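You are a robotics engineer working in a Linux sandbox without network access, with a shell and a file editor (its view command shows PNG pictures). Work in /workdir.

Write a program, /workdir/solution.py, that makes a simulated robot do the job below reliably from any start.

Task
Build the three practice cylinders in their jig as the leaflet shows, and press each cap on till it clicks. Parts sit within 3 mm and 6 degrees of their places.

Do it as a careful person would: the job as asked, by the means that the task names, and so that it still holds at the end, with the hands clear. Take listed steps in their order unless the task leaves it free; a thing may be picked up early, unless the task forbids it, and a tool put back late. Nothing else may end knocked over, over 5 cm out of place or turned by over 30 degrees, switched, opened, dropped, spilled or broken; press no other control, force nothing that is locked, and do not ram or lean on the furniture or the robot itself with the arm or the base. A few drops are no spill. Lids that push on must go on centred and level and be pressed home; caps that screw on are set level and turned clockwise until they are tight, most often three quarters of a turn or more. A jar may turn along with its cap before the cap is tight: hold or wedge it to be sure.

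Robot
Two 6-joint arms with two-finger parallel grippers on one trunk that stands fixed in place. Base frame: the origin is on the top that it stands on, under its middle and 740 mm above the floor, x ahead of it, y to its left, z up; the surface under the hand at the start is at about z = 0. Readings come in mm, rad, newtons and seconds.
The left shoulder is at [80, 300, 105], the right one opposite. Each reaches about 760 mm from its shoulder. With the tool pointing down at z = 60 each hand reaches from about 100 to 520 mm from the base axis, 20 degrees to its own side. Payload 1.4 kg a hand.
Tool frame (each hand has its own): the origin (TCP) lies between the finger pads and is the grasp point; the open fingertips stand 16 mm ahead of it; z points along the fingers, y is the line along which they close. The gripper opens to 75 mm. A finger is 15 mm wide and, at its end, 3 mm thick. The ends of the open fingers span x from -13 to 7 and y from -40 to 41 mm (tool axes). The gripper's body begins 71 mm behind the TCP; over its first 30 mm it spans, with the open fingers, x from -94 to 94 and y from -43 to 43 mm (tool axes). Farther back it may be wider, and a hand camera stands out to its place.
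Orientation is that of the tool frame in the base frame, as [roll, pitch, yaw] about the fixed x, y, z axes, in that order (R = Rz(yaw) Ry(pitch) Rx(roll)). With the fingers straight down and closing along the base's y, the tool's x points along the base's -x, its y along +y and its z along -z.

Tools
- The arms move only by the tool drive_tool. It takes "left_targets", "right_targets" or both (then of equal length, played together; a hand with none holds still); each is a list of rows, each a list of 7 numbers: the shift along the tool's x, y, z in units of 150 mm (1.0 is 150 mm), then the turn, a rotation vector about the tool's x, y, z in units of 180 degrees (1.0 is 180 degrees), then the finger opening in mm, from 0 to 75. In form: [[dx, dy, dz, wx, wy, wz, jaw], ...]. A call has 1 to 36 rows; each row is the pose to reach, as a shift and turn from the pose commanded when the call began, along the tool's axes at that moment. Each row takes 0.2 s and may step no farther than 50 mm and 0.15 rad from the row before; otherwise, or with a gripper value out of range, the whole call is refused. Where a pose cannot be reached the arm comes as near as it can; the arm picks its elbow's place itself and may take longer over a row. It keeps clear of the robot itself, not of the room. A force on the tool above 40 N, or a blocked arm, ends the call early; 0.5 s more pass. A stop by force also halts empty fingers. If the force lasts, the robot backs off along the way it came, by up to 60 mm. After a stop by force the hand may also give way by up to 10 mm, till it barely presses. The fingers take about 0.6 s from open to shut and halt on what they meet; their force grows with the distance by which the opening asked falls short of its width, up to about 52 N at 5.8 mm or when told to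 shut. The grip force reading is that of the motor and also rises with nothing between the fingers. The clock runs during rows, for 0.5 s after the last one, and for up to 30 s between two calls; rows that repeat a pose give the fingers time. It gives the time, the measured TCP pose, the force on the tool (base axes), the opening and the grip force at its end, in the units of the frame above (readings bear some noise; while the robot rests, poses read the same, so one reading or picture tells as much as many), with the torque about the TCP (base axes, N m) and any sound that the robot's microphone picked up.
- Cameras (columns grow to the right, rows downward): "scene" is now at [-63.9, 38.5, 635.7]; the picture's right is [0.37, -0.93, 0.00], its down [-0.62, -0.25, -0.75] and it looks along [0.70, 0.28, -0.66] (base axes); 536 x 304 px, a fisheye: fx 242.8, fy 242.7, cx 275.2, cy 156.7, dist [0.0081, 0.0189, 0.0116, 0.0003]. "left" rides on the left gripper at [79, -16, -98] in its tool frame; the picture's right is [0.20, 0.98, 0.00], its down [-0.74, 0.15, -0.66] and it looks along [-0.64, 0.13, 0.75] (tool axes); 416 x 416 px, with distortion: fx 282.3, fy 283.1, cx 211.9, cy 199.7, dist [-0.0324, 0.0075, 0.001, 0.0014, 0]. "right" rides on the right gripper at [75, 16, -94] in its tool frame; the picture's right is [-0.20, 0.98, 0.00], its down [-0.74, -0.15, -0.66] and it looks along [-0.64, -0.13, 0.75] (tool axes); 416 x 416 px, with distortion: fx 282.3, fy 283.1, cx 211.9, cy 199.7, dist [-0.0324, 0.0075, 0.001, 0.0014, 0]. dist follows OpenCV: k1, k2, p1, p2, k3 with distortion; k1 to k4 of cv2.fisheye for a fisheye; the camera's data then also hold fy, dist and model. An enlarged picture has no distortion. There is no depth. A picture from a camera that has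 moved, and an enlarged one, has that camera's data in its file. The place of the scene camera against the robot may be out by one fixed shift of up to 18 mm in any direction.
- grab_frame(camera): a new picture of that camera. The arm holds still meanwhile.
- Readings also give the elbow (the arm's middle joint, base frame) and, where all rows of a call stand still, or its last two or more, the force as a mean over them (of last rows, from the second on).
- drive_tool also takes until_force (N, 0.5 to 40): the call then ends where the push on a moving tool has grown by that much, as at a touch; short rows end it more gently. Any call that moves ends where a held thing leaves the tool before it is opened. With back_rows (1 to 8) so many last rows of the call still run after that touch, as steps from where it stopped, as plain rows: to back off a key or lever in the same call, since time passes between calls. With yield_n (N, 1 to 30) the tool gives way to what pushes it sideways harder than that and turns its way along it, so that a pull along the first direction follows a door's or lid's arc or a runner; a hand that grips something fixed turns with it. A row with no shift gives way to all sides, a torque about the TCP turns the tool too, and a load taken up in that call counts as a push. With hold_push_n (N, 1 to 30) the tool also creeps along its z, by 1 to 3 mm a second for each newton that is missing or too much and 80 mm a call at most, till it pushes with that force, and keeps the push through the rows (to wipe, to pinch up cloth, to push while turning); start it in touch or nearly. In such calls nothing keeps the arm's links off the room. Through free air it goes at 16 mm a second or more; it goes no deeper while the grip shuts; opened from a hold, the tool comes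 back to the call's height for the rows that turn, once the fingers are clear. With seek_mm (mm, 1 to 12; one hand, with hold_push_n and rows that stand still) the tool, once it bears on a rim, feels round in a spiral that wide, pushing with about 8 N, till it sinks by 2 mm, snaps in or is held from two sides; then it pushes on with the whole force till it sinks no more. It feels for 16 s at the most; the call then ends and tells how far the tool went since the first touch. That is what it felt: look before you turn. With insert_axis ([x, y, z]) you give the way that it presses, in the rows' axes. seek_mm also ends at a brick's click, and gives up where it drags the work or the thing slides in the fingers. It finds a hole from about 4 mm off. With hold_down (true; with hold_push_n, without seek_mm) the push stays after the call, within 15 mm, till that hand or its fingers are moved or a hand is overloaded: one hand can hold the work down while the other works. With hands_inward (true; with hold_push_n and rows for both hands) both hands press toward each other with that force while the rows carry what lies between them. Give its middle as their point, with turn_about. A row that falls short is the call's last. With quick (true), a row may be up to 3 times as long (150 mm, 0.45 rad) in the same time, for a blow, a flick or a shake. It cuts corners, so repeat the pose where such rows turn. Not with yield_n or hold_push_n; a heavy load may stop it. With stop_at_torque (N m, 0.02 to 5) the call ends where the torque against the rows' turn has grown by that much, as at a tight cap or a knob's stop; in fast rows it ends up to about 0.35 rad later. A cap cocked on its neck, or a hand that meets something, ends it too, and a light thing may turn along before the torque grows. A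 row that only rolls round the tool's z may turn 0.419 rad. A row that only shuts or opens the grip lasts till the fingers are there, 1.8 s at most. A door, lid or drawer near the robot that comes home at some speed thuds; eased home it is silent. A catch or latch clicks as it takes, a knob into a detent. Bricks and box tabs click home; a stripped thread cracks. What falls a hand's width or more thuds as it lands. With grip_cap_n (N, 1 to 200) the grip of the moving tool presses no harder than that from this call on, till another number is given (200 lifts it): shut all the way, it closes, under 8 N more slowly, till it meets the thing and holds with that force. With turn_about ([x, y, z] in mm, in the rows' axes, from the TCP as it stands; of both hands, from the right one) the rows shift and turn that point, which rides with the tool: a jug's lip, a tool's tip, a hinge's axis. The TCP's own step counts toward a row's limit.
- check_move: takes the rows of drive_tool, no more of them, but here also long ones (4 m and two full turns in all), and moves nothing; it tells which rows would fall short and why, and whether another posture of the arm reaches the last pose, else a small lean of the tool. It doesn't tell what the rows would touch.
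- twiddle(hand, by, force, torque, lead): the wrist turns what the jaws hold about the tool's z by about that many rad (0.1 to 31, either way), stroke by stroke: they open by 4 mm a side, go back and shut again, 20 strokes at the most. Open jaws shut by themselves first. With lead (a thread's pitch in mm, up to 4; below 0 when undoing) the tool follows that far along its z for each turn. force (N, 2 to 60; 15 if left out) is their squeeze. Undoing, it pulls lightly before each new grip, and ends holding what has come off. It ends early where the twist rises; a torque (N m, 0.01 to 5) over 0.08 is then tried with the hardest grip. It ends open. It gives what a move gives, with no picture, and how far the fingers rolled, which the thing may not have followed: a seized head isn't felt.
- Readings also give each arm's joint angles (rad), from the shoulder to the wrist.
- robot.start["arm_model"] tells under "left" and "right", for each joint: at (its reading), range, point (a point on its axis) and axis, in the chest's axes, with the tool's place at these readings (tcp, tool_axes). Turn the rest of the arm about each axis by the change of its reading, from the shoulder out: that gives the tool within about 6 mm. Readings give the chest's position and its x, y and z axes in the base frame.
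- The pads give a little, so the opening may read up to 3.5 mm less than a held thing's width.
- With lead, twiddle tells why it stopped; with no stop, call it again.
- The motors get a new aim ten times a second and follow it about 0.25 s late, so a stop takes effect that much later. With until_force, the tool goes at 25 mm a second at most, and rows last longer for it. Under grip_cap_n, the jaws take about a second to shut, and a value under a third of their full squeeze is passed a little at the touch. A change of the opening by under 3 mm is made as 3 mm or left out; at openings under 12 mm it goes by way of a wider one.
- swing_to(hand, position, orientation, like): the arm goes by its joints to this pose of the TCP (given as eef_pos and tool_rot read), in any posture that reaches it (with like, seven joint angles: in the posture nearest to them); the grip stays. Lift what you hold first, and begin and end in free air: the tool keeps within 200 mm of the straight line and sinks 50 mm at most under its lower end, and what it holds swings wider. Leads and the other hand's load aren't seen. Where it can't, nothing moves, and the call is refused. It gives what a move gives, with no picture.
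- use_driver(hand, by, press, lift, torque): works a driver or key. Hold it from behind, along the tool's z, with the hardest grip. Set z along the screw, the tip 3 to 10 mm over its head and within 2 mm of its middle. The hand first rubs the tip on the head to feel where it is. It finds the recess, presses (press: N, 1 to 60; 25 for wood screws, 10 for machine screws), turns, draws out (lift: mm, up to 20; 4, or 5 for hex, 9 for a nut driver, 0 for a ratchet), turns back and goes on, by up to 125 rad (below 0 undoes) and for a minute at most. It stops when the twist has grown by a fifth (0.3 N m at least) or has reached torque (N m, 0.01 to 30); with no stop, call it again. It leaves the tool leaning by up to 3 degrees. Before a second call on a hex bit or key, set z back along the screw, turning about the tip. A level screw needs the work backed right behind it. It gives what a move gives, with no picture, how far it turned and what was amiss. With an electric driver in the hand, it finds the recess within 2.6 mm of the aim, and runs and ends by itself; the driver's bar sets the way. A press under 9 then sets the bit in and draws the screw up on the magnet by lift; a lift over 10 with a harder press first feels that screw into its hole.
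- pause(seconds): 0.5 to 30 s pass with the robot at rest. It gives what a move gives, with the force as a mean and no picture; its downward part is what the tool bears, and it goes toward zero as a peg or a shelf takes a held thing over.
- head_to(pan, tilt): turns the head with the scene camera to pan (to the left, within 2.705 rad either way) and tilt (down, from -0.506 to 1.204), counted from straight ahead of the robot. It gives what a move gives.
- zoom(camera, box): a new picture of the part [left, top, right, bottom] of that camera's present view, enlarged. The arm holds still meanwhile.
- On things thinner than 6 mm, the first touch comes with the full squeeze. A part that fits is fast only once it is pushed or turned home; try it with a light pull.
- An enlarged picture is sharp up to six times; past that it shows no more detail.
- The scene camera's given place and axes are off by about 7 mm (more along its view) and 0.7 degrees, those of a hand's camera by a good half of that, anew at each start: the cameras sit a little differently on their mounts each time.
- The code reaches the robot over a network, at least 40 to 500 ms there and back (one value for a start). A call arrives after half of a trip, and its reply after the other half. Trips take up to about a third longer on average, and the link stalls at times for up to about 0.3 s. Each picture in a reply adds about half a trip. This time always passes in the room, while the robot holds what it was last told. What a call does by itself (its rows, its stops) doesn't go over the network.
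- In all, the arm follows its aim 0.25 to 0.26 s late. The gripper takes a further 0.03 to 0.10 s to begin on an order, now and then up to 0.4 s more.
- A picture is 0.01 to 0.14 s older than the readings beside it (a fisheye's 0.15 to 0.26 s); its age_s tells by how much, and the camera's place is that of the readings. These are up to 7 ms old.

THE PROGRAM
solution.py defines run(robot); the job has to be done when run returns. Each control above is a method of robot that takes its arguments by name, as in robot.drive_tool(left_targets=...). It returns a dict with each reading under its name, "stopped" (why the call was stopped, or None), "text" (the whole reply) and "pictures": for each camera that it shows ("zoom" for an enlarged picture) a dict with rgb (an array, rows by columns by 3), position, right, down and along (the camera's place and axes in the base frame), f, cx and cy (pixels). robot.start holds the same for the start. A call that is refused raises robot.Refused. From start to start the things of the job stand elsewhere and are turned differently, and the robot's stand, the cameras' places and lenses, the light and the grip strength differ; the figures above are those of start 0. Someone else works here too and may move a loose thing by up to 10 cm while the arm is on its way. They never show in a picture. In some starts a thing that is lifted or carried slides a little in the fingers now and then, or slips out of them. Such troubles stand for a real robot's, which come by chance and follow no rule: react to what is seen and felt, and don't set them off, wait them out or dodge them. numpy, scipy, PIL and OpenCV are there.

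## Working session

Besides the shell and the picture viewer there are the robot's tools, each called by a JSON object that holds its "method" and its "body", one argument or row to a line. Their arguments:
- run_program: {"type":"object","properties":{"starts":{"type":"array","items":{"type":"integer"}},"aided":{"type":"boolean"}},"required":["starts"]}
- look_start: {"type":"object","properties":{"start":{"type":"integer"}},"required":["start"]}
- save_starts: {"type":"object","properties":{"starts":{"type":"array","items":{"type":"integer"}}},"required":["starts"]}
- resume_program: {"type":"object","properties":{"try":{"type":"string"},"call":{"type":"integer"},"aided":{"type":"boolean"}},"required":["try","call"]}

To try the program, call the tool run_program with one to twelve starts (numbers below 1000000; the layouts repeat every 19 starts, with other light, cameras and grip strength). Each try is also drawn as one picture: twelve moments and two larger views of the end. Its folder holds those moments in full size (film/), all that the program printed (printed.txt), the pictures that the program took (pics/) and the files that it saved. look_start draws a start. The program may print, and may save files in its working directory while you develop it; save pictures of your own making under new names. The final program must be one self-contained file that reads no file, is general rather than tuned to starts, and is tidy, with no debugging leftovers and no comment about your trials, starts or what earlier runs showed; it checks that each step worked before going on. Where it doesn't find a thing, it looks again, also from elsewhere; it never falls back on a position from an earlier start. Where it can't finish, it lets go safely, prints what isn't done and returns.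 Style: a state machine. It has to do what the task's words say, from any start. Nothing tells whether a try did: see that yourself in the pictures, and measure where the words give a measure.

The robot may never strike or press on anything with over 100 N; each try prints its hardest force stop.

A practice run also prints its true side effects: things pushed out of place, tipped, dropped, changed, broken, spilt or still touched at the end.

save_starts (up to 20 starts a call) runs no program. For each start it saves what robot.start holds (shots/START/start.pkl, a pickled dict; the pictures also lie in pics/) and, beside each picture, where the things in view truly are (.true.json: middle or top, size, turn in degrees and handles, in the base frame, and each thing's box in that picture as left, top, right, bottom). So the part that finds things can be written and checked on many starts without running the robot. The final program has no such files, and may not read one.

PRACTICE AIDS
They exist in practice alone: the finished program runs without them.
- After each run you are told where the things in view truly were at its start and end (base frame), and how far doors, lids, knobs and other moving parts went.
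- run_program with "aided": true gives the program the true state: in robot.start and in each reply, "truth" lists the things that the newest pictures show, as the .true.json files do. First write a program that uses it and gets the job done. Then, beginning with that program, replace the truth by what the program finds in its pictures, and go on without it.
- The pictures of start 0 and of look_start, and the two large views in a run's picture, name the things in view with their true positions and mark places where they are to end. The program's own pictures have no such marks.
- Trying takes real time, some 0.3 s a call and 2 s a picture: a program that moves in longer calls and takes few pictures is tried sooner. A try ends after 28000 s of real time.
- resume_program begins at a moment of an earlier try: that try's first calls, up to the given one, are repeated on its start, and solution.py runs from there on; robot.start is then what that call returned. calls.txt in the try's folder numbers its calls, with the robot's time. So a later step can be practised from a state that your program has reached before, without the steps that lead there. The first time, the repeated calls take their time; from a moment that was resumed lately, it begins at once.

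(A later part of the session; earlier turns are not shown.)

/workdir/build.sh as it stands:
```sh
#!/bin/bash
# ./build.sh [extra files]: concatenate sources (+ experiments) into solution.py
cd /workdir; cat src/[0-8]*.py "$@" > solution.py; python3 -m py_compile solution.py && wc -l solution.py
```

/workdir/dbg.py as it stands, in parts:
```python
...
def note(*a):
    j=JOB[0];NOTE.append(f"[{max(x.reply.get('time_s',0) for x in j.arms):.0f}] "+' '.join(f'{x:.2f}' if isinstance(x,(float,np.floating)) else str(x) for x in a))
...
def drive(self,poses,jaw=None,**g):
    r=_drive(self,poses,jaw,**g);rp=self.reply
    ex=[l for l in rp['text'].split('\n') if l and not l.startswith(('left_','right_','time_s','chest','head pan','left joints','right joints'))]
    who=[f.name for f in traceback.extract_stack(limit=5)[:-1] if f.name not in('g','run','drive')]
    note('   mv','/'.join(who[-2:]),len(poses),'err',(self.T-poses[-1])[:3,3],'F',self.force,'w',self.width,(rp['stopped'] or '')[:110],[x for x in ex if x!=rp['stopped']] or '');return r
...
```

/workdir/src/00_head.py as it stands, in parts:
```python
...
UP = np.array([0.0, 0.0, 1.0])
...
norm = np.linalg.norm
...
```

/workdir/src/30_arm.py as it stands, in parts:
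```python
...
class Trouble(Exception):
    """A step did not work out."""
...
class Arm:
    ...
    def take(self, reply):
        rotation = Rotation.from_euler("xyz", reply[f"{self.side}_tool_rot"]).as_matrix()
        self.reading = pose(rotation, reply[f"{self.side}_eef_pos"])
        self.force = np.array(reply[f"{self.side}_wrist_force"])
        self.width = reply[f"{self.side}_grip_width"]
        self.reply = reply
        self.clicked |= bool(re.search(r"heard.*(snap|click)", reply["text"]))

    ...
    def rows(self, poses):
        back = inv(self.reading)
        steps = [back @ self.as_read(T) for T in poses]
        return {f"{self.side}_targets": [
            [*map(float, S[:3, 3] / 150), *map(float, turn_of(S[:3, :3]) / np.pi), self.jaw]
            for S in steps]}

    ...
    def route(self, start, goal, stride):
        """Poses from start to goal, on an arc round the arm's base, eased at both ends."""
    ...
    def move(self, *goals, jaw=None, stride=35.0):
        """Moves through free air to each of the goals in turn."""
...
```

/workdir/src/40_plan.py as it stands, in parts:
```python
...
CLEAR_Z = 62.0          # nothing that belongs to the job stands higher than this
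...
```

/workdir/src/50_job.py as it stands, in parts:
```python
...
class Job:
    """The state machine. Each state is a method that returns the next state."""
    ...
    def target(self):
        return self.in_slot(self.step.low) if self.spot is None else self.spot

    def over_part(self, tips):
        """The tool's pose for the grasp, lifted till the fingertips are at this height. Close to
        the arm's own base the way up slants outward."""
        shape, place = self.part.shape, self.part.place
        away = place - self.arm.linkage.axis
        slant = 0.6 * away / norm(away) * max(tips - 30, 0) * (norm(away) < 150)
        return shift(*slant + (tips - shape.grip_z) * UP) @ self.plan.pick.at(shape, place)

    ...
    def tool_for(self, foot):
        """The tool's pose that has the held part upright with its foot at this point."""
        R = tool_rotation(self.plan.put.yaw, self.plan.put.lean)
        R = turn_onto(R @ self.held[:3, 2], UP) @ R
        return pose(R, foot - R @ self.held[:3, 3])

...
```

{"method": "run_program", "body": {
  "starts": [68,69,72,73,74,75,76,77,78,79,80,81]
}}

```text
start 68: the program ran to its end; ended at 441 s after 381 calls; force stops 0; side effects: none; picture: runs/023_start68/film.png
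truly, at the start (base frame, mm): cylinder housing middle [391.0, -95.0, 13.0], turned 11.0 degrees; small piston middle [449.0, 97.0, 19.0], turned -5.0 degrees; cylinder housing middle [377.0, 246.0, 13.0], turned 68.0 degrees; large piston middle [216.0, 63.0, 19.0], turned -138.0 degrees; cylinder housing middle [178.0, -110.0, 13.0], turned 49.0 degrees; large piston middle [352.0, 141.0, 19.0], turned -91.0 degrees; cylinder cap middle [232.0, -209.0, 7.0], turned 168.0 degrees; cylinder cap middle [437.0, -365.0, 7.0], turned -108.0 degrees; cylinder leaflet middle [608.0, -81.0, 133.0], turned -89.0 degrees; seal plate middle [280.0, -590.0, 12.0], turned -90.0 degrees; solenoid valve middle [370.0, -652.0, 26.0], turned -90.0 degrees; seal plate middle [280.0, -646.0, 12.0], turned -90.0 degrees; solenoid valve middle [370.0, -710.0, 26.0], turned -90.0 degrees; seal plate middle [280.0, -702.0, 12.0], turned -90.0 degrees
truly, at the end (base frame, mm): cylinder housing middle [333.0, -70.0, 19.0], turned -4.0 degrees; small piston middle [332.0, -70.0, 28.0], turned 25.0 degrees; cylinder housing middle [333.0, -140.0, 19.0], turned 54.0 degrees; cylinder housing middle [333.0, -210.0, 19.0], turned -12.0 degrees; cylinder cap middle [333.0, -70.0, 34.0], turned 153.0 degrees; cylinder cap middle [333.0, -210.0, 34.0], turned -93.0 degrees; cylinder cap middle [333.0, -140.0, 34.0], turned 153.0 degrees; seal plate middle [280.0, -534.0, 12.0], turned -90.0 degrees; blanking block middle [370.0, -536.0, 14.0], turned -90.0 degrees; seal plate middle [280.0, -590.0, 12.0], turned -90.0 degrees; solenoid valve middle [370.0, -594.0, 26.0], turned -90.0 degrees; valve coil middle [450.0, -600.0, 14.0], turned -90.0 degrees; seal plate middle [280.0, -646.0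, 12.0], turned -90.0 degrees; solenoid valve middle [370.0, -652.0, 26.0], turned -90.0 degrees
Done: silver housing of the silver cylinder
Done: black housing of the black cylinder
Done: red housing of the red cylinder
Done: large piston of the silver cylinder
Done: small piston of the black cylinder
Done: large piston of the red cylinder
Done: spring of the silver cylinder
Done: spring of the red cylinder
Done: spring of the black cylinder
Done: cap of the red cylinder
Done: cap of the silver cylinder
Done: cap of the black cylinder
cpu 70

start 69: the program ran to its end; ended at 491 s after 377 calls; force stops 0; side effects: none; picture: runs/023_start69/film.png
truly, at the start (base frame, mm): cylinder housing middle [216.0, 198.0, 13.0], turned 13.0 degrees; small piston middle [424.0, 170.0, 19.0], turned 164.0 degrees; cylinder housing middle [550.0, 353.0, 13.0], turned 94.0 degrees; large piston middle [360.0, 236.0, 19.0], turned 66.0 degrees; cylinder housing middle [225.0, 129.0, 13.0], turned 98.0 degrees; large piston middle [294.0, 397.0, 19.0], turned 87.0 degrees; cylinder cap middle [224.0, 35.0, 7.0], turned -11.0 degrees; cylinder cap middle [466.0, 117.0, 7.0], turned 176.0 degrees; cylinder cap middle [392.0, -64.0, 7.0], turned 123.0 degrees; blanking block middle [370.0, -336.0, 14.0], turned -90.0 degrees; solenoid valve middle [370.0, -394.0, 26.0], turned -90.0 degrees; valve coil middle [450.0, -400.0, 14.0], turned -90.0 degrees; seal plate middle [280.0, -334.0, 12.0], turned -90.0 degrees; seal plate middle [280.0, -390.0, 12.0], turned -90.0 degrees; solenoid valve middle [370.0, -452.0, 26.0], turned -90.0 degrees; valve coil middle [450.0, -460.0, 14.0], turned -90.0 degrees
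truly, at the end (base frame, mm): cylinder housing middle [333.0, 130.0, 19.0], turned 28.0 degrees; small piston middle [333.0, 129.0, 28.0], turned 165.0 degrees; cylinder housing middle [333.0, 59.0, 19.0], turned 94.0 degrees; large piston middle [332.0, -10.0, 28.0], turned 81.0 degrees; cylinder housing middle [333.0, -10.0, 19.0], turned 143.0 degrees; large piston middle [333.0, 59.0, 28.0], turned 72.0 degrees; cylinder cap middle [333.0, 130.0, 34.0], turned 49.0 degrees; cylinder cap middle [333.0, 59.0, 34.0], turned -154.0 degrees; cylinder cap middle [333.0, -10.0, 34.0], turned 108.0 degrees; seal plate middle [280.0, -334.0, 12.0], turned -90.0 degrees; seal plate middle [280.0, -390.0, 12.0], turned -90.0 degrees; seal plate middle [280.0, -446.0, 12.0], turned -90.0 degrees; blanking block middle [370.0, -336.0, 14.0], turned -90.0 degrees; solenoid valve middle [370.0, -394.0, 26.0], turned -90.0 degrees; solenoid valve middle [370.0, -452.0, 26.0], turned -90.0 degrees; seal plate middle [280.0, -502.0, 12.0], turned -90.0 degrees
Done: silver housing of the silver cylinder
Done: black housing of the black cylinder
Done: red housing of the red cylinder
Done: large piston of the silver cylinder
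Trouble in 'approach': the small piston is not where it was
Done: large piston of the red cylinder
Done: small piston of the black cylinder
Done: spring of the black cylinder
Done: spring of the silver cylinder
Done: spring of the red cylinder
Done: cap of the black cylinder
Done: cap of the silver cylinder
Done: cap of the red cylinder
cpu 83

start 72: the program ran to its end; ended at 623 s after 410 calls; force stops 0; side effects: none; picture: runs/023_start72/film.png
truly, at the start (base frame, mm): cylinder housing middle [379.0, 230.0, 13.0], turned 176.0 degrees; small piston middle [322.0, 260.0, 19.0], turned 133.0 degrees; cylinder housing middle [448.0, 202.0, 13.0], turned -13.0 degrees; large piston middle [437.0, 322.0, 19.0], turned -126.0 degrees; cylinder housing middle [158.0, -51.0, 13.0], turned 97.0 degrees; large piston middle [491.0, 315.0, 19.0], turned -131.0 degrees; piston spring middle [364.0, -282.0, 6.0], turned -121.0 degrees; cylinder cap middle [351.0, -183.0, 7.0], turned 56.0 degrees; cylinder cap middle [439.0, 25.0, 7.0], turned 31.0 degrees; cylinder cap middle [424.0, -128.0, 7.0], turned -52.0 degrees; blanking block middle [370.0, -336.0, 14.0], turned -90.0 degrees; solenoid valve middle [370.0, -394.0, 26.0], turned -90.0 degrees; valve coil middle [450.0, -400.0, 14.0], turned -90.0 degrees; seal plate middle [280.0, -334.0, 12.0], turned -90.0 degrees; seal plate middle [280.0, -390.0, 12.0], turned -90.0 degrees; solenoid valve middle [370.0, -452.0, 26.0], turned -90.0 degrees
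truly, at the end (base frame, mm): cylinder housing middle [334.0, 130.0, 19.0], turned -172.0 degrees; small piston middle [334.0, 130.0, 28.0], turned 147.0 degrees; cylinder housing middle [333.0, 60.0, 19.0], turned 2.0 degrees; large piston middle [332.0, 60.0, 28.0], turned -126.0 degrees; cylinder housing middle [332.0, -10.0, 19.0], turned 173.0 degrees; large piston middle [333.0, -10.0, 28.0], turned -116.0 degrees; cylinder cap middle [333.0, 60.0, 34.0], turned 25.0 degrees; cylinder cap middle [334.0, 130.0, 34.0], turned 61.0 degrees; cylinder cap middle [332.0, -10.0, 34.0], turned -82.0 degrees; seal plate middle [280.0, -334.0, 12.0], turned -90.0 degrees; seal plate middle [280.0, -390.0, 12.0], turned -90.0 degrees; blanking block middle [370.0, -336.0, 14.0], turned -90.0 degrees; solenoid valve middle [370.0, -394.0, 26.0], turned -90.0 degrees; seal plate middle [280.0, -446.0, 12.0], turned -90.0 degrees; solenoid valve middle [370.0, -452.0, 26.0], turned -90.0 degrees; seal plate middle [280.0, -502.0, 12.0], turned -90.0 degrees
Done: red housing of the red cylinder
Done: silver housing of the silver cylinder
Done: black housing of the black cylinder
Done: large piston of the red cylinder
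Done: small piston of the black cylinder
Done: large piston of the silver cylinder
Done: spring of the silver cylinder
Done: spring of the red cylinder
Done: spring of the black cylinder
Done: cap of the silver cylinder
Done: cap of the red cylinder
Done: cap of the black cylinder
cpu 81

start 73: the program ran to its end; ended at 422 s after 356 calls; force stops 0; side effects: none; picture: runs/023_start73/film.png
truly, at the start (base frame, mm): cylinder housing middle [392.0, 330.0, 13.0], turned -159.0 degrees; small piston middle [426.0, 217.0, 19.0], turned 176.0 degrees; cylinder housing middle [246.0, 222.0, 13.0], turned 174.0 degrees; cylinder housing middle [147.0, 84.0, 13.0], turned -42.0 degrees; large piston middle [473.0, 344.0, 19.0], turned 78.0 degrees; cylinder cap middle [436.0, -181.0, 7.0], turned 179.0 degrees; cylinder cap middle [255.0, -7.0, 7.0], turned -165.0 degrees; cylinder cap middle [385.0, 168.0, 7.0], turned -11.0 degrees; blanking block middle [370.0, -286.0, 14.0], turned -90.0 degrees; solenoid valve middle [370.0, -344.0, 26.0], turned -90.0 degrees; valve coil middle [450.0, -350.0, 14.0], turned -90.0 degrees; solenoid valve middle [370.0, -402.0, 26.0], turned -90.0 degrees; seal plate middle [280.0, -284.0, 12.0], turned -90.0 degrees; valve coil middle [450.0, -410.0, 14.0], turned -90.0 degrees; seal plate middle [280.0, -340.0, 12.0], turned -90.0 degrees; seal plate middle [280.0, -396.0, 12.0], turned -90.0 degrees
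truly, at the end (base frame, mm): cylinder housing middle [333.0, 180.0, 19.0], turned -159.0 degrees; small piston middle [332.0, 180.0, 28.0], turned -168.0 degrees; cylinder housing middle [332.0, 110.0, 19.0], turned -170.0 degrees; cylinder housing middle [333.0, 40.0, 19.0], turned -120.0 degrees; large piston middle [332.0, 110.0, 28.0], turned 78.0 degrees; cylinder cap middle [333.0, 40.0, 34.0], turned 164.0 degrees; cylinder cap middle [333.0, 180.0, 34.0], turned -150.0 degrees; cylinder cap middle [332.0, 110.0, 34.0], turned -11.0 degrees; seal plate middle [280.0, -340.0, 12.0], turned -90.0 degrees; seal plate middle [280.0, -396.0, 12.0], turned -90.0 degrees; seal plate middle [280.0, -284.0, 12.0], turned -90.0 degrees; seal plate middle [280.0, -452.0, 12.0], turned -90.0 degrees; solenoid valve middle [370.0, -344.0, 26.0], turned -90.0 degrees; solenoid valve middle [370.0, -402.0, 26.0], turned -90.0 degrees; blanking block middle [370.0, -286.0, 14.0], turned -90.0 degrees; solenoid valve middle [370.0, -460.0, 26.0], turned -90.0 degrees
Done: silver housing of the silver cylinder
Done: black housing of the black cylinder
Done: red housing of the red cylinder
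Done: small piston of the black cylinder
Done: large piston of the silver cylinder
Done: large piston of the red cylinder
Done: spring of the silver cylinder
Done: spring of the red cylinder
Done: spring of the black cylinder
Done: cap of the silver cylinder
Done: cap of the red cylinder
Done: cap of the black cylinder
cpu 71

start 74: the program ran to its end; ended at 445 s after 378 calls; force stops 0; side effects: none; picture: runs/023_start74/film.png
truly, at the start (base frame, mm): cylinder housing middle [431.0, -182.0, 13.0], turned 11.0 degrees; small piston middle [361.0, 291.0, 19.0], turned 18.0 degrees; cylinder housing middle [492.0, -41.0, 13.0], turned -162.0 degrees; large piston middle [491.0, 153.0, 19.0], turned -85.0 degrees; cylinder housing middle [259.0, 3.0, 13.0], turned -57.0 degrees; large piston middle [131.0, 233.0, 19.0], turned -167.0 degrees; piston spring middle [367.0, -291.0, 6.0], turned 108.0 degrees; cylinder cap middle [190.0, -239.0, 7.0], turned -19.0 degrees; cylinder cap middle [211.0, -99.0, 7.0], turned -36.0 degrees; cylinder cap middle [349.0, -236.0, 7.0], turned 94.0 degrees; blanking block middle [370.0, -436.0, 14.0], turned -90.0 degrees; seal plate middle [280.0, -434.0, 12.0], turned -90.0 degrees; solenoid valve middle [370.0, -494.0, 26.0], turned -90.0 degrees; valve coil middle [450.0, -500.0, 14.0], turned -90.0 degrees; valve coil middle [450.0, -560.0, 14.0], turned -90.0 degrees; seal plate middle [280.0, -546.0, 12.0], turned -90.0 degrees
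truly, at the end (base frame, mm): cylinder housing middle [333.0, 29.0, 19.0], turned -4.0 degrees; small piston middle [333.0, 29.0, 28.0], turned 26.0 degrees; cylinder housing middle [333.0, -40.0, 19.0], turned -177.0 degrees; large piston middle [333.0, -40.0, 28.0], turned -85.0 degrees; cylinder housing middle [333.0, -110.0, 19.0], turned -72.0 degrees; cylinder cap middle [333.0, -40.0, 34.0], turned -4.0 degrees; cylinder cap middle [333.0, 29.0, 34.0], turned 42.0 degrees; cylinder cap middle [333.0, -110.0, 34.0], turned 75.0 degrees; seal plate middle [280.0, -434.0, 12.0], turned -90.0 degrees; blanking block middle [370.0, -436.0, 14.0], turned -90.0 degrees; seal plate middle [280.0, -490.0, 12.0], turned -90.0 degrees; solenoid valve middle [370.0, -494.0, 26.0], turned -90.0 degrees; seal plate middle [280.0, -546.0, 12.0], turned -90.0 degrees; solenoid valve middle [370.0, -552.0, 26.0], turned -90.0 degrees; valve coil middle [450.0, -500.0, 14.0], turned -90.0 degrees; seal plate middle [280.0, -602.0, 12.0], turned -90.0 degrees
Done: black housing of the black cylinder
Done: silver housing of the silver cylinder
Done: red housing of the red cylinder
Done: small piston of the black cylinder
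Done: large piston of the red cylinder
Done: large piston of the silver cylinder
Done: spring of the silver cylinder
Done: spring of the black cylinder
Done: spring of the red cylinder
Done: cap of the silver cylinder
Done: cap of the black cylinder
Done: cap of the red cylinder
cpu 80

start 75: the program ran to its end; ended at 540 s after 395 calls; force stops 0; side effects: none; picture: runs/023_start75/film.png
truly, at the start (base frame, mm): cylinder housing middle [502.0, 115.0, 13.0], turned 67.0 degrees; small piston middle [444.0, 192.0, 19.0], turned -160.0 degrees; piston spring middle [402.0, -163.0, 6.0], turned 97.0 degrees; cylinder housing middle [299.0, 192.0, 13.0], turned 167.0 degrees; large piston middle [359.0, 267.0, 19.0], turned -2.0 degrees; cylinder housing middle [258.0, 257.0, 13.0], turned 70.0 degrees; large piston middle [398.0, 346.0, 19.0], turned 151.0 degrees; cylinder cap middle [525.0, -275.0, 7.0], turned 73.0 degrees; cylinder cap middle [283.0, -206.0, 7.0], turned -23.0 degrees; cylinder cap middle [441.0, -79.0, 7.0], turned -175.0 degrees; blanking block middle [370.0, -336.0, 14.0], turned -90.0 degrees; solenoid valve middle [370.0, -394.0, 26.0], turned -90.0 degrees; valve coil middle [450.0, -400.0, 14.0], turned -90.0 degrees; seal plate middle [280.0, -334.0, 12.0], turned -90.0 degrees; seal plate middle [280.0, -390.0, 12.0], turned -90.0 degrees; solenoid valve middle [370.0, -452.0, 26.0], turned -90.0 degrees
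truly, at the end (base frame, mm): cylinder housing middle [333.0, 130.0, 19.0], turned 67.0 degrees; small piston middle [333.0, 131.0, 28.0], turned -146.0 degrees; cylinder housing middle [333.0, 60.0, 19.0], turned -133.0 degrees; large piston middle [333.0, 60.0, 28.0], turned -16.0 degrees; cylinder housing middle [333.0, -10.0, 19.0], turned 55.0 degrees; large piston middle [334.0, -9.0, 28.0], turned 137.0 degrees; cylinder cap middle [333.0, 130.0, 34.0], turned 119.0 degrees; cylinder cap middle [333.0, -10.0, 34.0], turned -53.0 degrees; cylinder cap middle [333.0, 60.0, 34.0], turned 156.0 degrees; seal plate middle [280.0, -390.0, 12.0], turned -90.0 degrees; seal plate middle [280.0, -446.0, 12.0], turned -90.0 degrees; seal plate middle [280.0, -334.0, 12.0], turned -90.0 degrees; solenoid valve middle [370.0, -394.0, 26.0], turned -90.0 degrees; solenoid valve middle [370.0, -452.0, 26.0], turned -90.0 degrees; seal plate middle [280.0, -502.0, 12.0], turned -90.0 degrees; blanking block middle [370.0, -336.0, 14.0], turned -90.0 degrees
Done: silver housing of the silver cylinder
Done: red housing of the red cylinder
Done: black housing of the black cylinder
Done: small piston of the black cylinder
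Trouble in 'approach': the large piston is not where it was
Done: large piston of the red cylinder
Done: large piston of the silver cylinder
Done: spring of the black cylinder
Done: spring of the silver cylinder
Done: spring of the red cylinder
Done: cap of the silver cylinder
Done: cap of the red cylinder
Done: cap of the black cylinder
cpu 75

start 76: the program ran to its end; ended at 570 s after 390 calls; force stops 0; side effects: none; picture: runs/023_start76/film.png
truly, at the start (base frame, mm): cylinder housing middle [447.0, -104.0, 13.0], turned -80.0 degrees; small piston middle [137.0, 186.0, 19.0], turned 127.0 degrees; cylinder housing middle [318.0, 222.0, 13.0], turned -179.0 degrees; large piston middle [394.0, -183.0, 19.0], turned 141.0 degrees; piston spring middle [409.0, -232.0, 6.0], turned 2.0 degrees; cylinder housing middle [388.0, 175.0, 13.0], turned 95.0 degrees; large piston middle [214.0, 80.0, 19.0], turned 48.0 degrees; piston spring middle [473.0, -208.0, 6.0], turned -165.0 degrees; cylinder cap middle [253.0, -201.0, 7.0], turned -119.0 degrees; cylinder cap middle [156.0, -89.0, 7.0], turned 166.0 degrees; cylinder cap middle [240.0, -119.0, 7.0], turned -33.0 degrees; blanking block middle [370.0, -436.0, 14.0], turned -90.0 degrees; solenoid valve middle [370.0, -494.0, 26.0], turned -90.0 degrees; valve coil middle [450.0, -500.0, 14.0], turned -90.0 degrees; seal plate middle [280.0, -546.0, 12.0], turned -90.0 degrees; cylinder leaflet middle [657.0, 62.0, 133.0], turned -93.0 degrees
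truly, at the end (base frame, mm): cylinder housing middle [333.0, 30.0, 19.0], turned -110.0 degrees; cylinder housing middle [333.0, -41.0, 19.0], turned -164.0 degrees; large piston middle [333.0, -110.0, 28.0], turned 125.0 degrees; cylinder housing middle [333.0, -110.0, 19.0], turned 95.0 degrees; cylinder cap middle [333.0, 30.0, 34.0], turned -149.0 degrees; cylinder cap middle [333.0, -41.0, 34.0], turned -120.0 degrees; cylinder cap middle [333.0, -110.0, 34.0], turned -78.0 degrees; seal plate middle [280.0, -434.0, 12.0], turned -90.0 degrees; blanking block middle [370.0, -436.0, 14.0], turned -90.0 degrees; seal plate middle [280.0, -490.0, 12.0], turned -90.0 degrees; solenoid valve middle [370.0, -494.0, 26.0], turned -90.0 degrees; seal plate middle [280.0, -546.0, 12.0], turned -90.0 degrees; solenoid valve middle [370.0, -552.0, 26.0], turned -90.0 degrees; valve coil middle [450.0, -500.0, 14.0], turned -90.0 degrees; seal plate middle [280.0, -602.0, 12.0], turned -90.0 degrees; solenoid valve middle [370.0, -610.0, 26.0], turned -90.0 degrees
Done: red housing of the red cylinder
Done: black housing of the black cylinder
Done: silver housing of the silver cylinder
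Done: large piston of the red cylinder
Done: large piston of the silver cylinder
Done: small piston of the black cylinder
Done: spring of the silver cylinder
Done: spring of the red cylinder
Done: spring of the black cylinder
Done: cap of the black cylinder
Done: cap of the red cylinder
Done: cap of the silver cylinder
cpu 69

start 77: the program ran to its end; ended at 478 s after 401 calls; force stops 0; side effects: none; picture: runs/023_start77/film.png
truly, at the start (base frame, mm): cylinder housing middle [324.0, 235.0, 13.0], turned 109.0 degrees; small piston middle [286.0, 181.0, 19.0], turned 173.0 degrees; cylinder housing middle [404.0, 159.0, 13.0], turned -86.0 degrees; large piston middle [427.0, 96.0, 19.0], turned 112.0 degrees; cylinder housing middle [255.0, 108.0, 13.0], turned 20.0 degrees; large piston middle [151.0, 245.0, 19.0], turned -79.0 degrees; piston spring middle [316.0, -321.0, 6.0], turned 153.0 degrees; cylinder cap middle [265.0, -201.0, 7.0], turned 88.0 degrees; cylinder cap middle [262.0, -59.0, 7.0], turned -50.0 degrees; cylinder cap middle [433.0, -202.0, 7.0], turned -129.0 degrees; blanking block middle [370.0, -436.0, 14.0], turned -90.0 degrees; seal plate middle [280.0, -434.0, 12.0], turned -90.0 degrees; solenoid valve middle [370.0, -494.0, 26.0], turned -90.0 degrees; valve coil middle [450.0, -500.0, 14.0], turned -90.0 degrees; valve coil middle [450.0, -560.0, 14.0], turned -90.0 degrees; seal plate middle [280.0, -546.0, 12.0], turned -90.0 degrees
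truly, at the end (base frame, mm): cylinder housing middle [333.0, 30.0, 19.0], turned 125.0 degrees; cylinder housing middle [333.0, -40.0, 19.0], turned -56.0 degrees; large piston middle [332.0, -110.0, 28.0], turned 126.0 degrees; cylinder housing middle [333.0, -110.0, 19.0], turned -61.0 degrees; cylinder cap middle [333.0, 30.0, 34.0], turned 73.0 degrees; cylinder cap middle [333.0, -110.0, 34.0], turned -50.0 degrees; cylinder cap middle [333.0, -40.0, 34.0], turned -144.0 degrees; seal plate middle [280.0, -434.0, 12.0], turned -90.0 degrees; blanking block middle [370.0, -436.0, 14.0], turned -90.0 degrees; seal plate middle [280.0, -490.0, 12.0], turned -90.0 degrees; solenoid valve middle [370.0, -494.0, 26.0], turned -90.0 degrees; seal plate middle [280.0, -546.0, 12.0], turned -90.0 degrees; solenoid valve middle [370.0, -552.0, 26.0], turned -90.0 degrees; valve coil middle [450.0, -500.0, 14.0], turned -90.0 degrees; seal plate middle [280.0, -602.0, 12.0], turned -90.0 degrees; valve coil middle [450.0, -560.0, 14.0], turned -90.0 degrees
Done: black housing of the black cylinder
Trouble in 'approach': the silver housing is not where it was
Done: silver housing of the silver cylinder
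Done: red housing of the red cylinder
Done: small piston of the black cylinder
Done: large piston of the silver cylinder
Done: large piston of the red cylinder
Done: spring of the red cylinder
Done: spring of the silver cylinder
Done: spring of the black cylinder
Done: cap of the red cylinder
Done: cap of the black cylinder
Done: cap of the silver cylinder
cpu 80

start 78: the program ran to its end; ended at 529 s after 362 calls; force stops 0; side effects: none; picture: runs/023_start78/film.png
truly, at the start (base frame, mm): cylinder housing middle [468.0, 105.0, 13.0], turned -28.0 degrees; small piston middle [347.0, 136.0, 19.0], turned 104.0 degrees; piston spring middle [497.0, -332.0, 6.0], turned -37.0 degrees; cylinder housing middle [152.0, 10.0, 13.0], turned 58.0 degrees; large piston middle [430.0, -34.0, 19.0], turned -15.0 degrees; cylinder housing middle [149.0, -183.0, 13.0], turned 123.0 degrees; large piston middle [480.0, 4.0, 19.0], turned 49.0 degrees; piston spring middle [405.0, -242.0, 6.0], turned -27.0 degrees; cylinder cap middle [478.0, -181.0, 7.0], turned -86.0 degrees; cylinder cap middle [265.0, -137.0, 7.0], turned 126.0 degrees; cylinder cap middle [225.0, -343.0, 7.0], turned 36.0 degrees; cylinder leaflet middle [661.0, -264.0, 133.0], turned -90.0 degrees; seal plate middle [280.0, -590.0, 12.0], turned -90.0 degrees; solenoid valve middle [370.0, -652.0, 26.0], turned -90.0 degrees; seal plate middle [280.0, -646.0, 12.0], turned -90.0 degrees; solenoid valve middle [370.0, -710.0, 26.0], turned -90.0 degrees
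truly, at the end (base frame, mm): cylinder housing middle [333.0, -70.0, 19.0], turned -4.0 degrees; cylinder housing middle [333.0, -140.0, 19.0], turned -16.0 degrees; large piston middle [333.0, -210.0, 28.0], turned -45.0 degrees; cylinder housing middle [333.0, -210.0, 19.0], turned 108.0 degrees; cylinder cap middle [333.0, -140.0, 34.0], turned -86.0 degrees; cylinder cap middle [333.0, -210.0, 34.0], turned 126.0 degrees; cylinder cap middle [333.0, -70.0, 34.0], turned 80.0 degrees; seal plate middle [280.0, -534.0, 12.0], turned -90.0 degrees; blanking block middle [370.0, -536.0, 14.0], turned -90.0 degrees; seal plate middle [280.0, -590.0, 12.0], turned -90.0 degrees; solenoid valve middle [370.0, -594.0, 26.0], turned -90.0 degrees; seal plate middle [280.0, -646.0, 12.0], turned -90.0 degrees; valve coil middle [450.0, -600.0, 14.0], turned -90.0 degrees; solenoid valve middle [370.0, -652.0, 26.0], turned -90.0 degrees
Done: red housing of the red cylinder
Trouble in 'approach': the black housing is not where it was
Done: black housing of the black cylinder
Done: silver housing of the silver cylinder
Done: large piston of the silver cylinder
Done: small piston of the black cylinder
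Done: large piston of the red cylinder
Done: spring of the red cylinder
Done: spring of the black cylinder
Done: spring of the silver cylinder
Done: cap of the black cylinder
Done: cap of the red cylinder
Done: cap of the silver cylinder
cpu 72

start 79: the program ran to its end; ended at 512 s after 360 calls; force stops 0; side effects: none; picture: runs/023_start79/film.png
truly, at the start (base frame, mm): cylinder housing middle [455.0, 162.0, 13.0], turned -173.0 degrees; small piston middle [256.0, -120.0, 19.0], turned 103.0 degrees; cylinder housing middle [424.0, -46.0, 13.0], turned 93.0 degrees; large piston middle [267.0, 109.0, 19.0], turned -18.0 degrees; cylinder housing middle [170.0, 197.0, 13.0], turned 91.0 degrees; large piston middle [120.0, 131.0, 19.0], turned 103.0 degrees; cylinder cap middle [440.0, -257.0, 7.0], turned -96.0 degrees; cylinder cap middle [467.0, -164.0, 7.0], turned 174.0 degrees; cylinder cap middle [315.0, -285.0, 7.0], turned 55.0 degrees; blanking block middle [370.0, -436.0, 14.0], turned -90.0 degrees; solenoid valve middle [370.0, -494.0, 26.0], turned -90.0 degrees; valve coil middle [450.0, -500.0, 14.0], turned -90.0 degrees; valve coil middle [450.0, -560.0, 14.0], turned -90.0 degrees; seal plate middle [280.0, -546.0, 12.0], turned -90.0 degrees; solenoid valve middle [370.0, -610.0, 26.0], turned -90.0 degrees; seal plate middle [280.0, -602.0, 12.0], turned -90.0 degrees
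truly, at the end (base frame, mm): cylinder housing middle [333.0, 30.0, 19.0], turned -152.0 degrees; cylinder housing middle [333.0, -40.0, 19.0], turned 64.0 degrees; large piston middle [333.0, -40.0, 28.0], turned 42.0 degrees; cylinder housing middle [333.0, -110.0, 19.0], turned 16.0 degrees; cylinder cap middle [333.0, -110.0, 34.0], turned -111.0 degrees; cylinder cap middle [333.0, 30.0, 34.0], turned 173.0 degrees; cylinder cap middle [333.0, -40.0, 34.0], turned 55.0 degrees; seal plate middle [280.0, -434.0, 12.0], turned -90.0 degrees; blanking block middle [370.0, -436.0, 14.0], turned -90.0 degrees; seal plate middle [280.0, -490.0, 12.0], turned -90.0 degrees; solenoid valve middle [370.0, -494.0, 26.0], turned -90.0 degrees; seal plate middle [280.0, -546.0, 12.0], turned -90.0 degrees; solenoid valve middle [370.0, -552.0, 26.0], turned -90.0 degrees; valve coil middle [450.0, -500.0, 14.0], turned -90.0 degrees; seal plate middle [280.0, -602.0, 12.0], turned -90.0 degrees; solenoid valve middle [370.0, -610.0, 26.0], turned -90.0 degrees
Done: black housing of the black cylinder
Done: red housing of the red cylinder
Done: silver housing of the silver cylinder
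Done: large piston of the red cylinder
Done: small piston of the black cylinder
Done: large piston of the silver cylinder
Done: spring of the silver cylinder
Done: spring of the black cylinder
Done: spring of the red cylinder
Done: cap of the black cylinder
Done: cap of the silver cylinder
Done: cap of the red cylinder
cpu 65

start 80: the program ran to its end; ended at 556 s after 386 calls; force stops 0; side effects: none; picture: runs/023_start80/film.png
truly, at the start (base frame, mm): cylinder housing middle [402.0, -21.0, 13.0], turned 144.0 degrees; small piston middle [218.0, 84.0, 19.0], turned 175.0 degrees; cylinder housing middle [234.0, -57.0, 13.0], turned 12.0 degrees; large piston middle [216.0, 182.0, 19.0], turned -37.0 degrees; cylinder housing middle [357.0, 113.0, 13.0], turned 158.0 degrees; large piston middle [496.0, 66.0, 19.0], turned 41.0 degrees; piston spring middle [460.0, -317.0, 6.0], turned -10.0 degrees; cylinder cap middle [477.0, -145.0, 7.0], turned 129.0 degrees; cylinder cap middle [281.0, -247.0, 7.0], turned 127.0 degrees; cylinder cap middle [451.0, -243.0, 7.0], turned -103.0 degrees; blanking block middle [370.0, -486.0, 14.0], turned -90.0 degrees; valve coil middle [450.0, -550.0, 14.0], turned -90.0 degrees; cylinder leaflet middle [664.0, -118.0, 133.0], turned -88.0 degrees; seal plate middle [280.0, -596.0, 12.0], turned -90.0 degrees; solenoid valve middle [370.0, -660.0, 26.0], turned -90.0 degrees; seal plate middle [280.0, -652.0, 12.0], turned -90.0 degrees
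truly, at the end (base frame, mm): cylinder housing middle [333.0, -20.0, 19.0], turned 99.0 degrees; cylinder housing middle [333.0, -89.0, 19.0], turned -48.0 degrees; cylinder housing middle [333.0, -160.0, 19.0], turned 73.0 degrees; large piston middle [333.0, -89.0, 28.0], turned 57.0 degrees; cylinder cap middle [333.0, -89.0, 34.0], turned 114.0 degrees; cylinder cap middle [333.0, -20.0, 34.0], turned 111.0 degrees; cylinder cap middle [333.0, -160.0, 34.0], turned -119.0 degrees; seal plate middle [280.0, -484.0, 12.0], turned -90.0 degrees; blanking block middle [370.0, -486.0, 14.0], turned -90.0 degrees; seal plate middle [280.0, -540.0, 12.0], turned -90.0 degrees; solenoid valve middle [370.0, -544.0, 26.0], turned -90.0 degrees; seal plate middle [280.0, -596.0, 12.0], turned -90.0 degrees; solenoid valve middle [370.0, -602.0, 26.0], turned -90.0 degrees; valve coil middle [450.0, -550.0, 14.0], turned -90.0 degrees; seal plate middle [280.0, -652.0, 12.0], turned -90.0 degrees; valve coil middle [450.0, -610.0, 14.0], turned -90.0 degrees
Done: red housing of the red cylinder
Done: black housing of the black cylinder
Trouble in 'grasp': the silver housing does not show plainly
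Done: silver housing of the silver cylinder
Done: small piston of the black cylinder
Done: large piston of the red cylinder
Done: large piston of the silver cylinder
Done: spring of the red cylinder
Done: spring of the black cylinder
Done: spring of the silver cylinder
Done: cap of the black cylinder
Done: cap of the silver cylinder
Done: cap of the red cylinder
cpu 86

start 81: the program ran to its end; ended at 618 s after 378 calls; force stops 0; side effects: none; picture: runs/023_start81/film.png
truly, at the start (base frame, mm): cylinder housing middle [403.0, -36.0, 13.0], turned 117.0 degrees; small piston middle [402.0, 251.0, 19.0], turned 92.0 degrees; cylinder housing middle [252.0, 120.0, 13.0], turned -21.0 degrees; large piston middle [156.0, 211.0, 19.0], turned 126.0 degrees; cylinder housing middle [417.0, 130.0, 13.0], turned -90.0 degrees; large piston middle [172.0, 31.0, 19.0], turned 155.0 degrees; cylinder cap middle [289.0, -289.0, 7.0], turned -26.0 degrees; cylinder cap middle [483.0, -94.0, 7.0], turned -83.0 degrees; cylinder cap middle [94.0, -123.0, 7.0], turned -97.0 degrees; blanking block middle [370.0, -436.0, 14.0], turned -90.0 degrees; seal plate middle [280.0, -434.0, 12.0], turned -90.0 degrees; solenoid valve middle [370.0, -494.0, 26.0], turned -90.0 degrees; valve coil middle [450.0, -500.0, 14.0], turned -90.0 degrees; seal plate middle [280.0, -602.0, 12.0], turned -90.0 degrees; cylinder leaflet middle [644.0, -35.0, 133.0], turned -85.0 degrees
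truly, at the end (base frame, mm): cylinder housing middle [334.0, 30.0, 19.0], turned 87.0 degrees; small piston middle [334.0, 30.0, 28.0], turned 106.0 degrees; cylinder housing middle [333.0, -41.0, 19.0], turned 21.0 degrees; cylinder housing middle [333.0, -110.0, 19.0], turned -88.0 degrees; cylinder cap middle [333.0, -110.0, 34.0], turned -25.0 degrees; cylinder cap middle [334.0, 30.0, 34.0], turned -82.0 degrees; cylinder cap middle [333.0, -41.0, 34.0], turned 9.0 degrees; seal plate middle [280.0, -434.0, 12.0], turned -90.0 degrees; blanking block middle [370.0, -436.0, 14.0], turned -90.0 degrees; seal plate middle [280.0, -490.0, 12.0], turned -90.0 degrees; solenoid valve middle [370.0, -494.0, 26.0], turned -90.0 degrees; seal plate middle [280.0, -546.0, 12.0], turned -90.0 degrees; solenoid valve middle [370.0, -552.0, 26.0], turned -90.0 degrees; valve coil middle [450.0, -500.0, 14.0], turned -90.0 degrees; seal plate middle [280.0, -602.0, 12.0], turned -90.0 degrees; solenoid valve middle [370.0, -610.0, 26.0], turned -90.0 degrees
Done: red housing of the red cylinder
Done: black housing of the black cylinder
Done: silver housing of the silver cylinder
Done: large piston of the silver cylinder
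Done: small piston of the black cylinder
Done: large piston of the red cylinder
Done: spring of the black cylinder
Done: spring of the red cylinder
Done: spring of the silver cylinder
Done: cap of the silver cylinder
Done: cap of the red cylinder
Done: cap of the black cylinder
cpu 70
```

```bash
cd /workdir && cp solution.py backup_023.py; python3 dev/summ.py 023
```

```text
023_start68 ins12 press3 relay0 surveys1
023_start69 unsteady[148]; unsteady[154]; unsteady[238]; unsteady[241]; ins12 press3 relay0 surveys2
023_start72 ins12 press3 relay1 surveys1
023_start73 ins12 press3 relay0 surveys1
023_start74 held#64  piston s0.92 d[0,0,-1] t[-5,-5]; ins12 press3 relay1 surveys1
023_start75 ins13 press3 relay0 surveys2
023_start76 unsteady[220]; unsteady[227]; ins12 press3 relay0 surveys1
023_start77 ins12 press3 relay0 surveys2
023_start78 ins12 press3 relay0 surveys2
023_start79 ins12 press3 relay0 surveys1
023_start80 [99]grasp:the silver housing does not show plainl; ins12 press3 relay1 surveys2
023_start81 ins12 press3 relay0 surveys1
```

View /workdir/runs/023_start81/film.png

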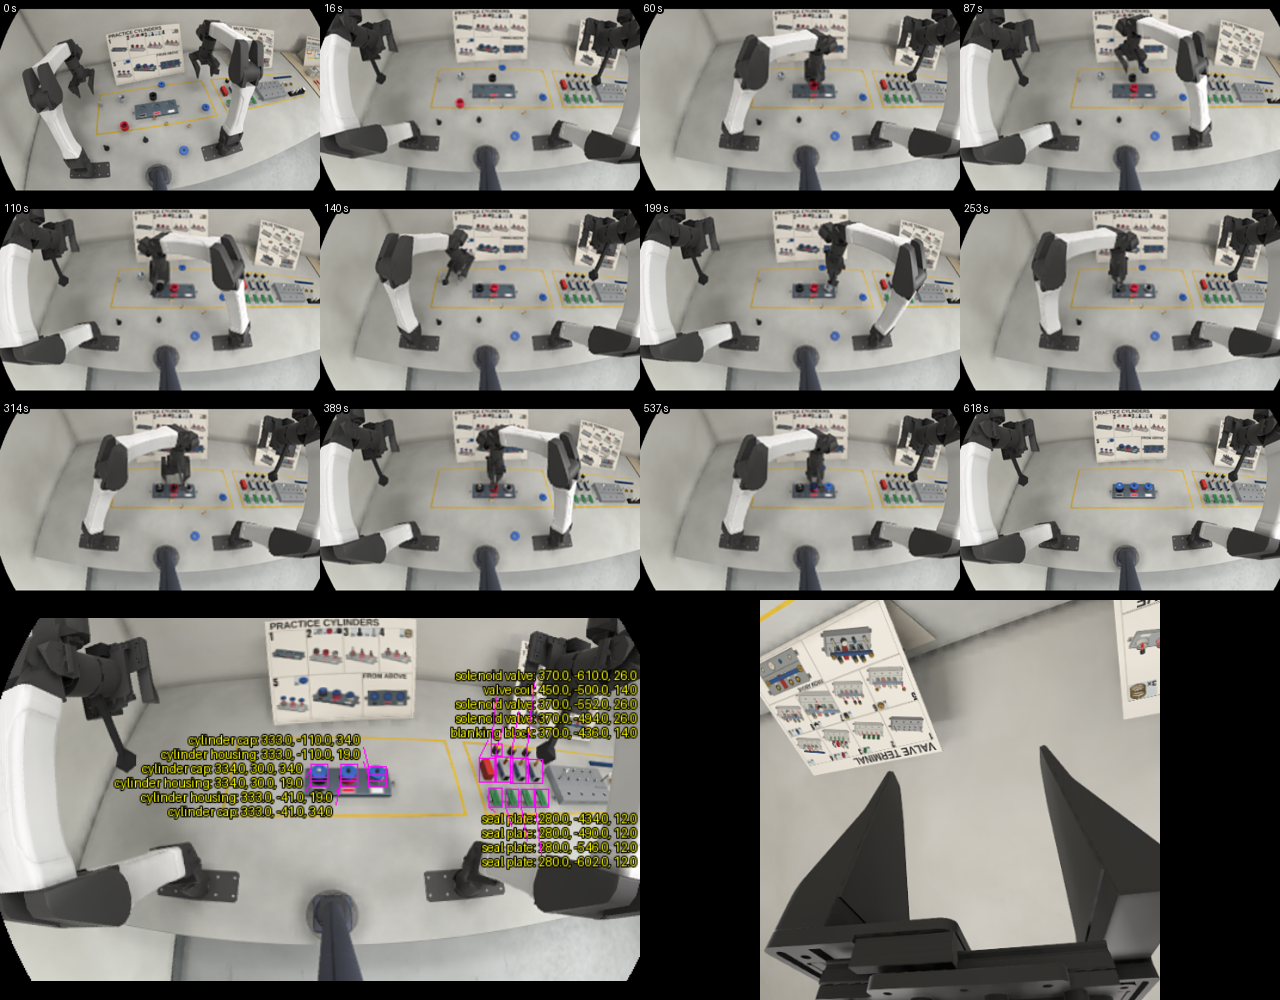

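```bash
cd /workdir && cat > dbg_drop.py <<'EOF'


# ---- forced drops (development only)
PHASES=[0,1,1]
_rng=np.random.default_rng(int(time.time()*1e3)%10**6);DROPPED=set()
def _truth(self,tag):
    r=self.robot.zoom(camera=self.arm.side,box=[0,0,416,416]);nm=self.part.shape.name.split()[-1]
    near=[t for t in r.get('truth',[]) if t['name'].split()[-1]==nm and norm(np.array(t['centre'][:2])-self.arm.reading[:2,3])<110]
    note('DROPTRUTH',tag,self.part.shape.name,'hand',self.arm.reading[:3,3].round(),[(t['centre'],t['tilt']) for t in near],[l for l in self.arm.reply['text'].split('\n') if 'heard' in l])
def _drop(self,poses,k,tag):
    arm=self.arm;rows=arm.rows(poses)
    for row in rows[f'{arm.side}_targets'][k:]: row[6]=float(arm.width+9)
    arm.take(self.robot.drive_tool(**rows));arm.drive([arm.T],arm.width);arm.drive([arm.T],0);_truth(self,tag)
    raise Trouble('forced drop')
def _due(self,phase):
    if not hasattr(self,'phase'): self.phase={}
    p=self.phase.setdefault(self.step,_rng.choice(PHASES))
    if p==phase and self.step not in DROPPED:
        DROPPED.add(self.step);return True
_carry=Job.carry
def carry_(self):
    arm=self.arm
    if _due(self,0):
        poses=arm.route(arm.T,self.over_part(CLEAR_Z+self.part.shape.grip_z),20);_drop(self,poses,len(poses)-1,'lift')
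    if _due(self,1):
        arm.move(self.over_part(CLEAR_Z+self.part.shape.grip_z),stride=20)
        poses=arm.route(arm.T,self.tool_for(self.target()*(1,1,0)+CLEAR_Z*UP),25);k=int(_rng.integers(0,len(poses)));_drop(self,poses[:k+3],k,'way')
    r=_carry(self)
    if _due(self,2): _drop(self,[arm.T],0,'over')
    return r
carry_.__name__='carry';Job.carry=carry_
_hover=Job.hover
def hover_(self,z):
    _hover(self,z)
    if _due(self,3): _drop(self,[self.arm.T],0,'hover')
Job.hover=hover_
EOF
./build.sh dbg.py dbg_drop.py
```

```text
1691 solution.py
```

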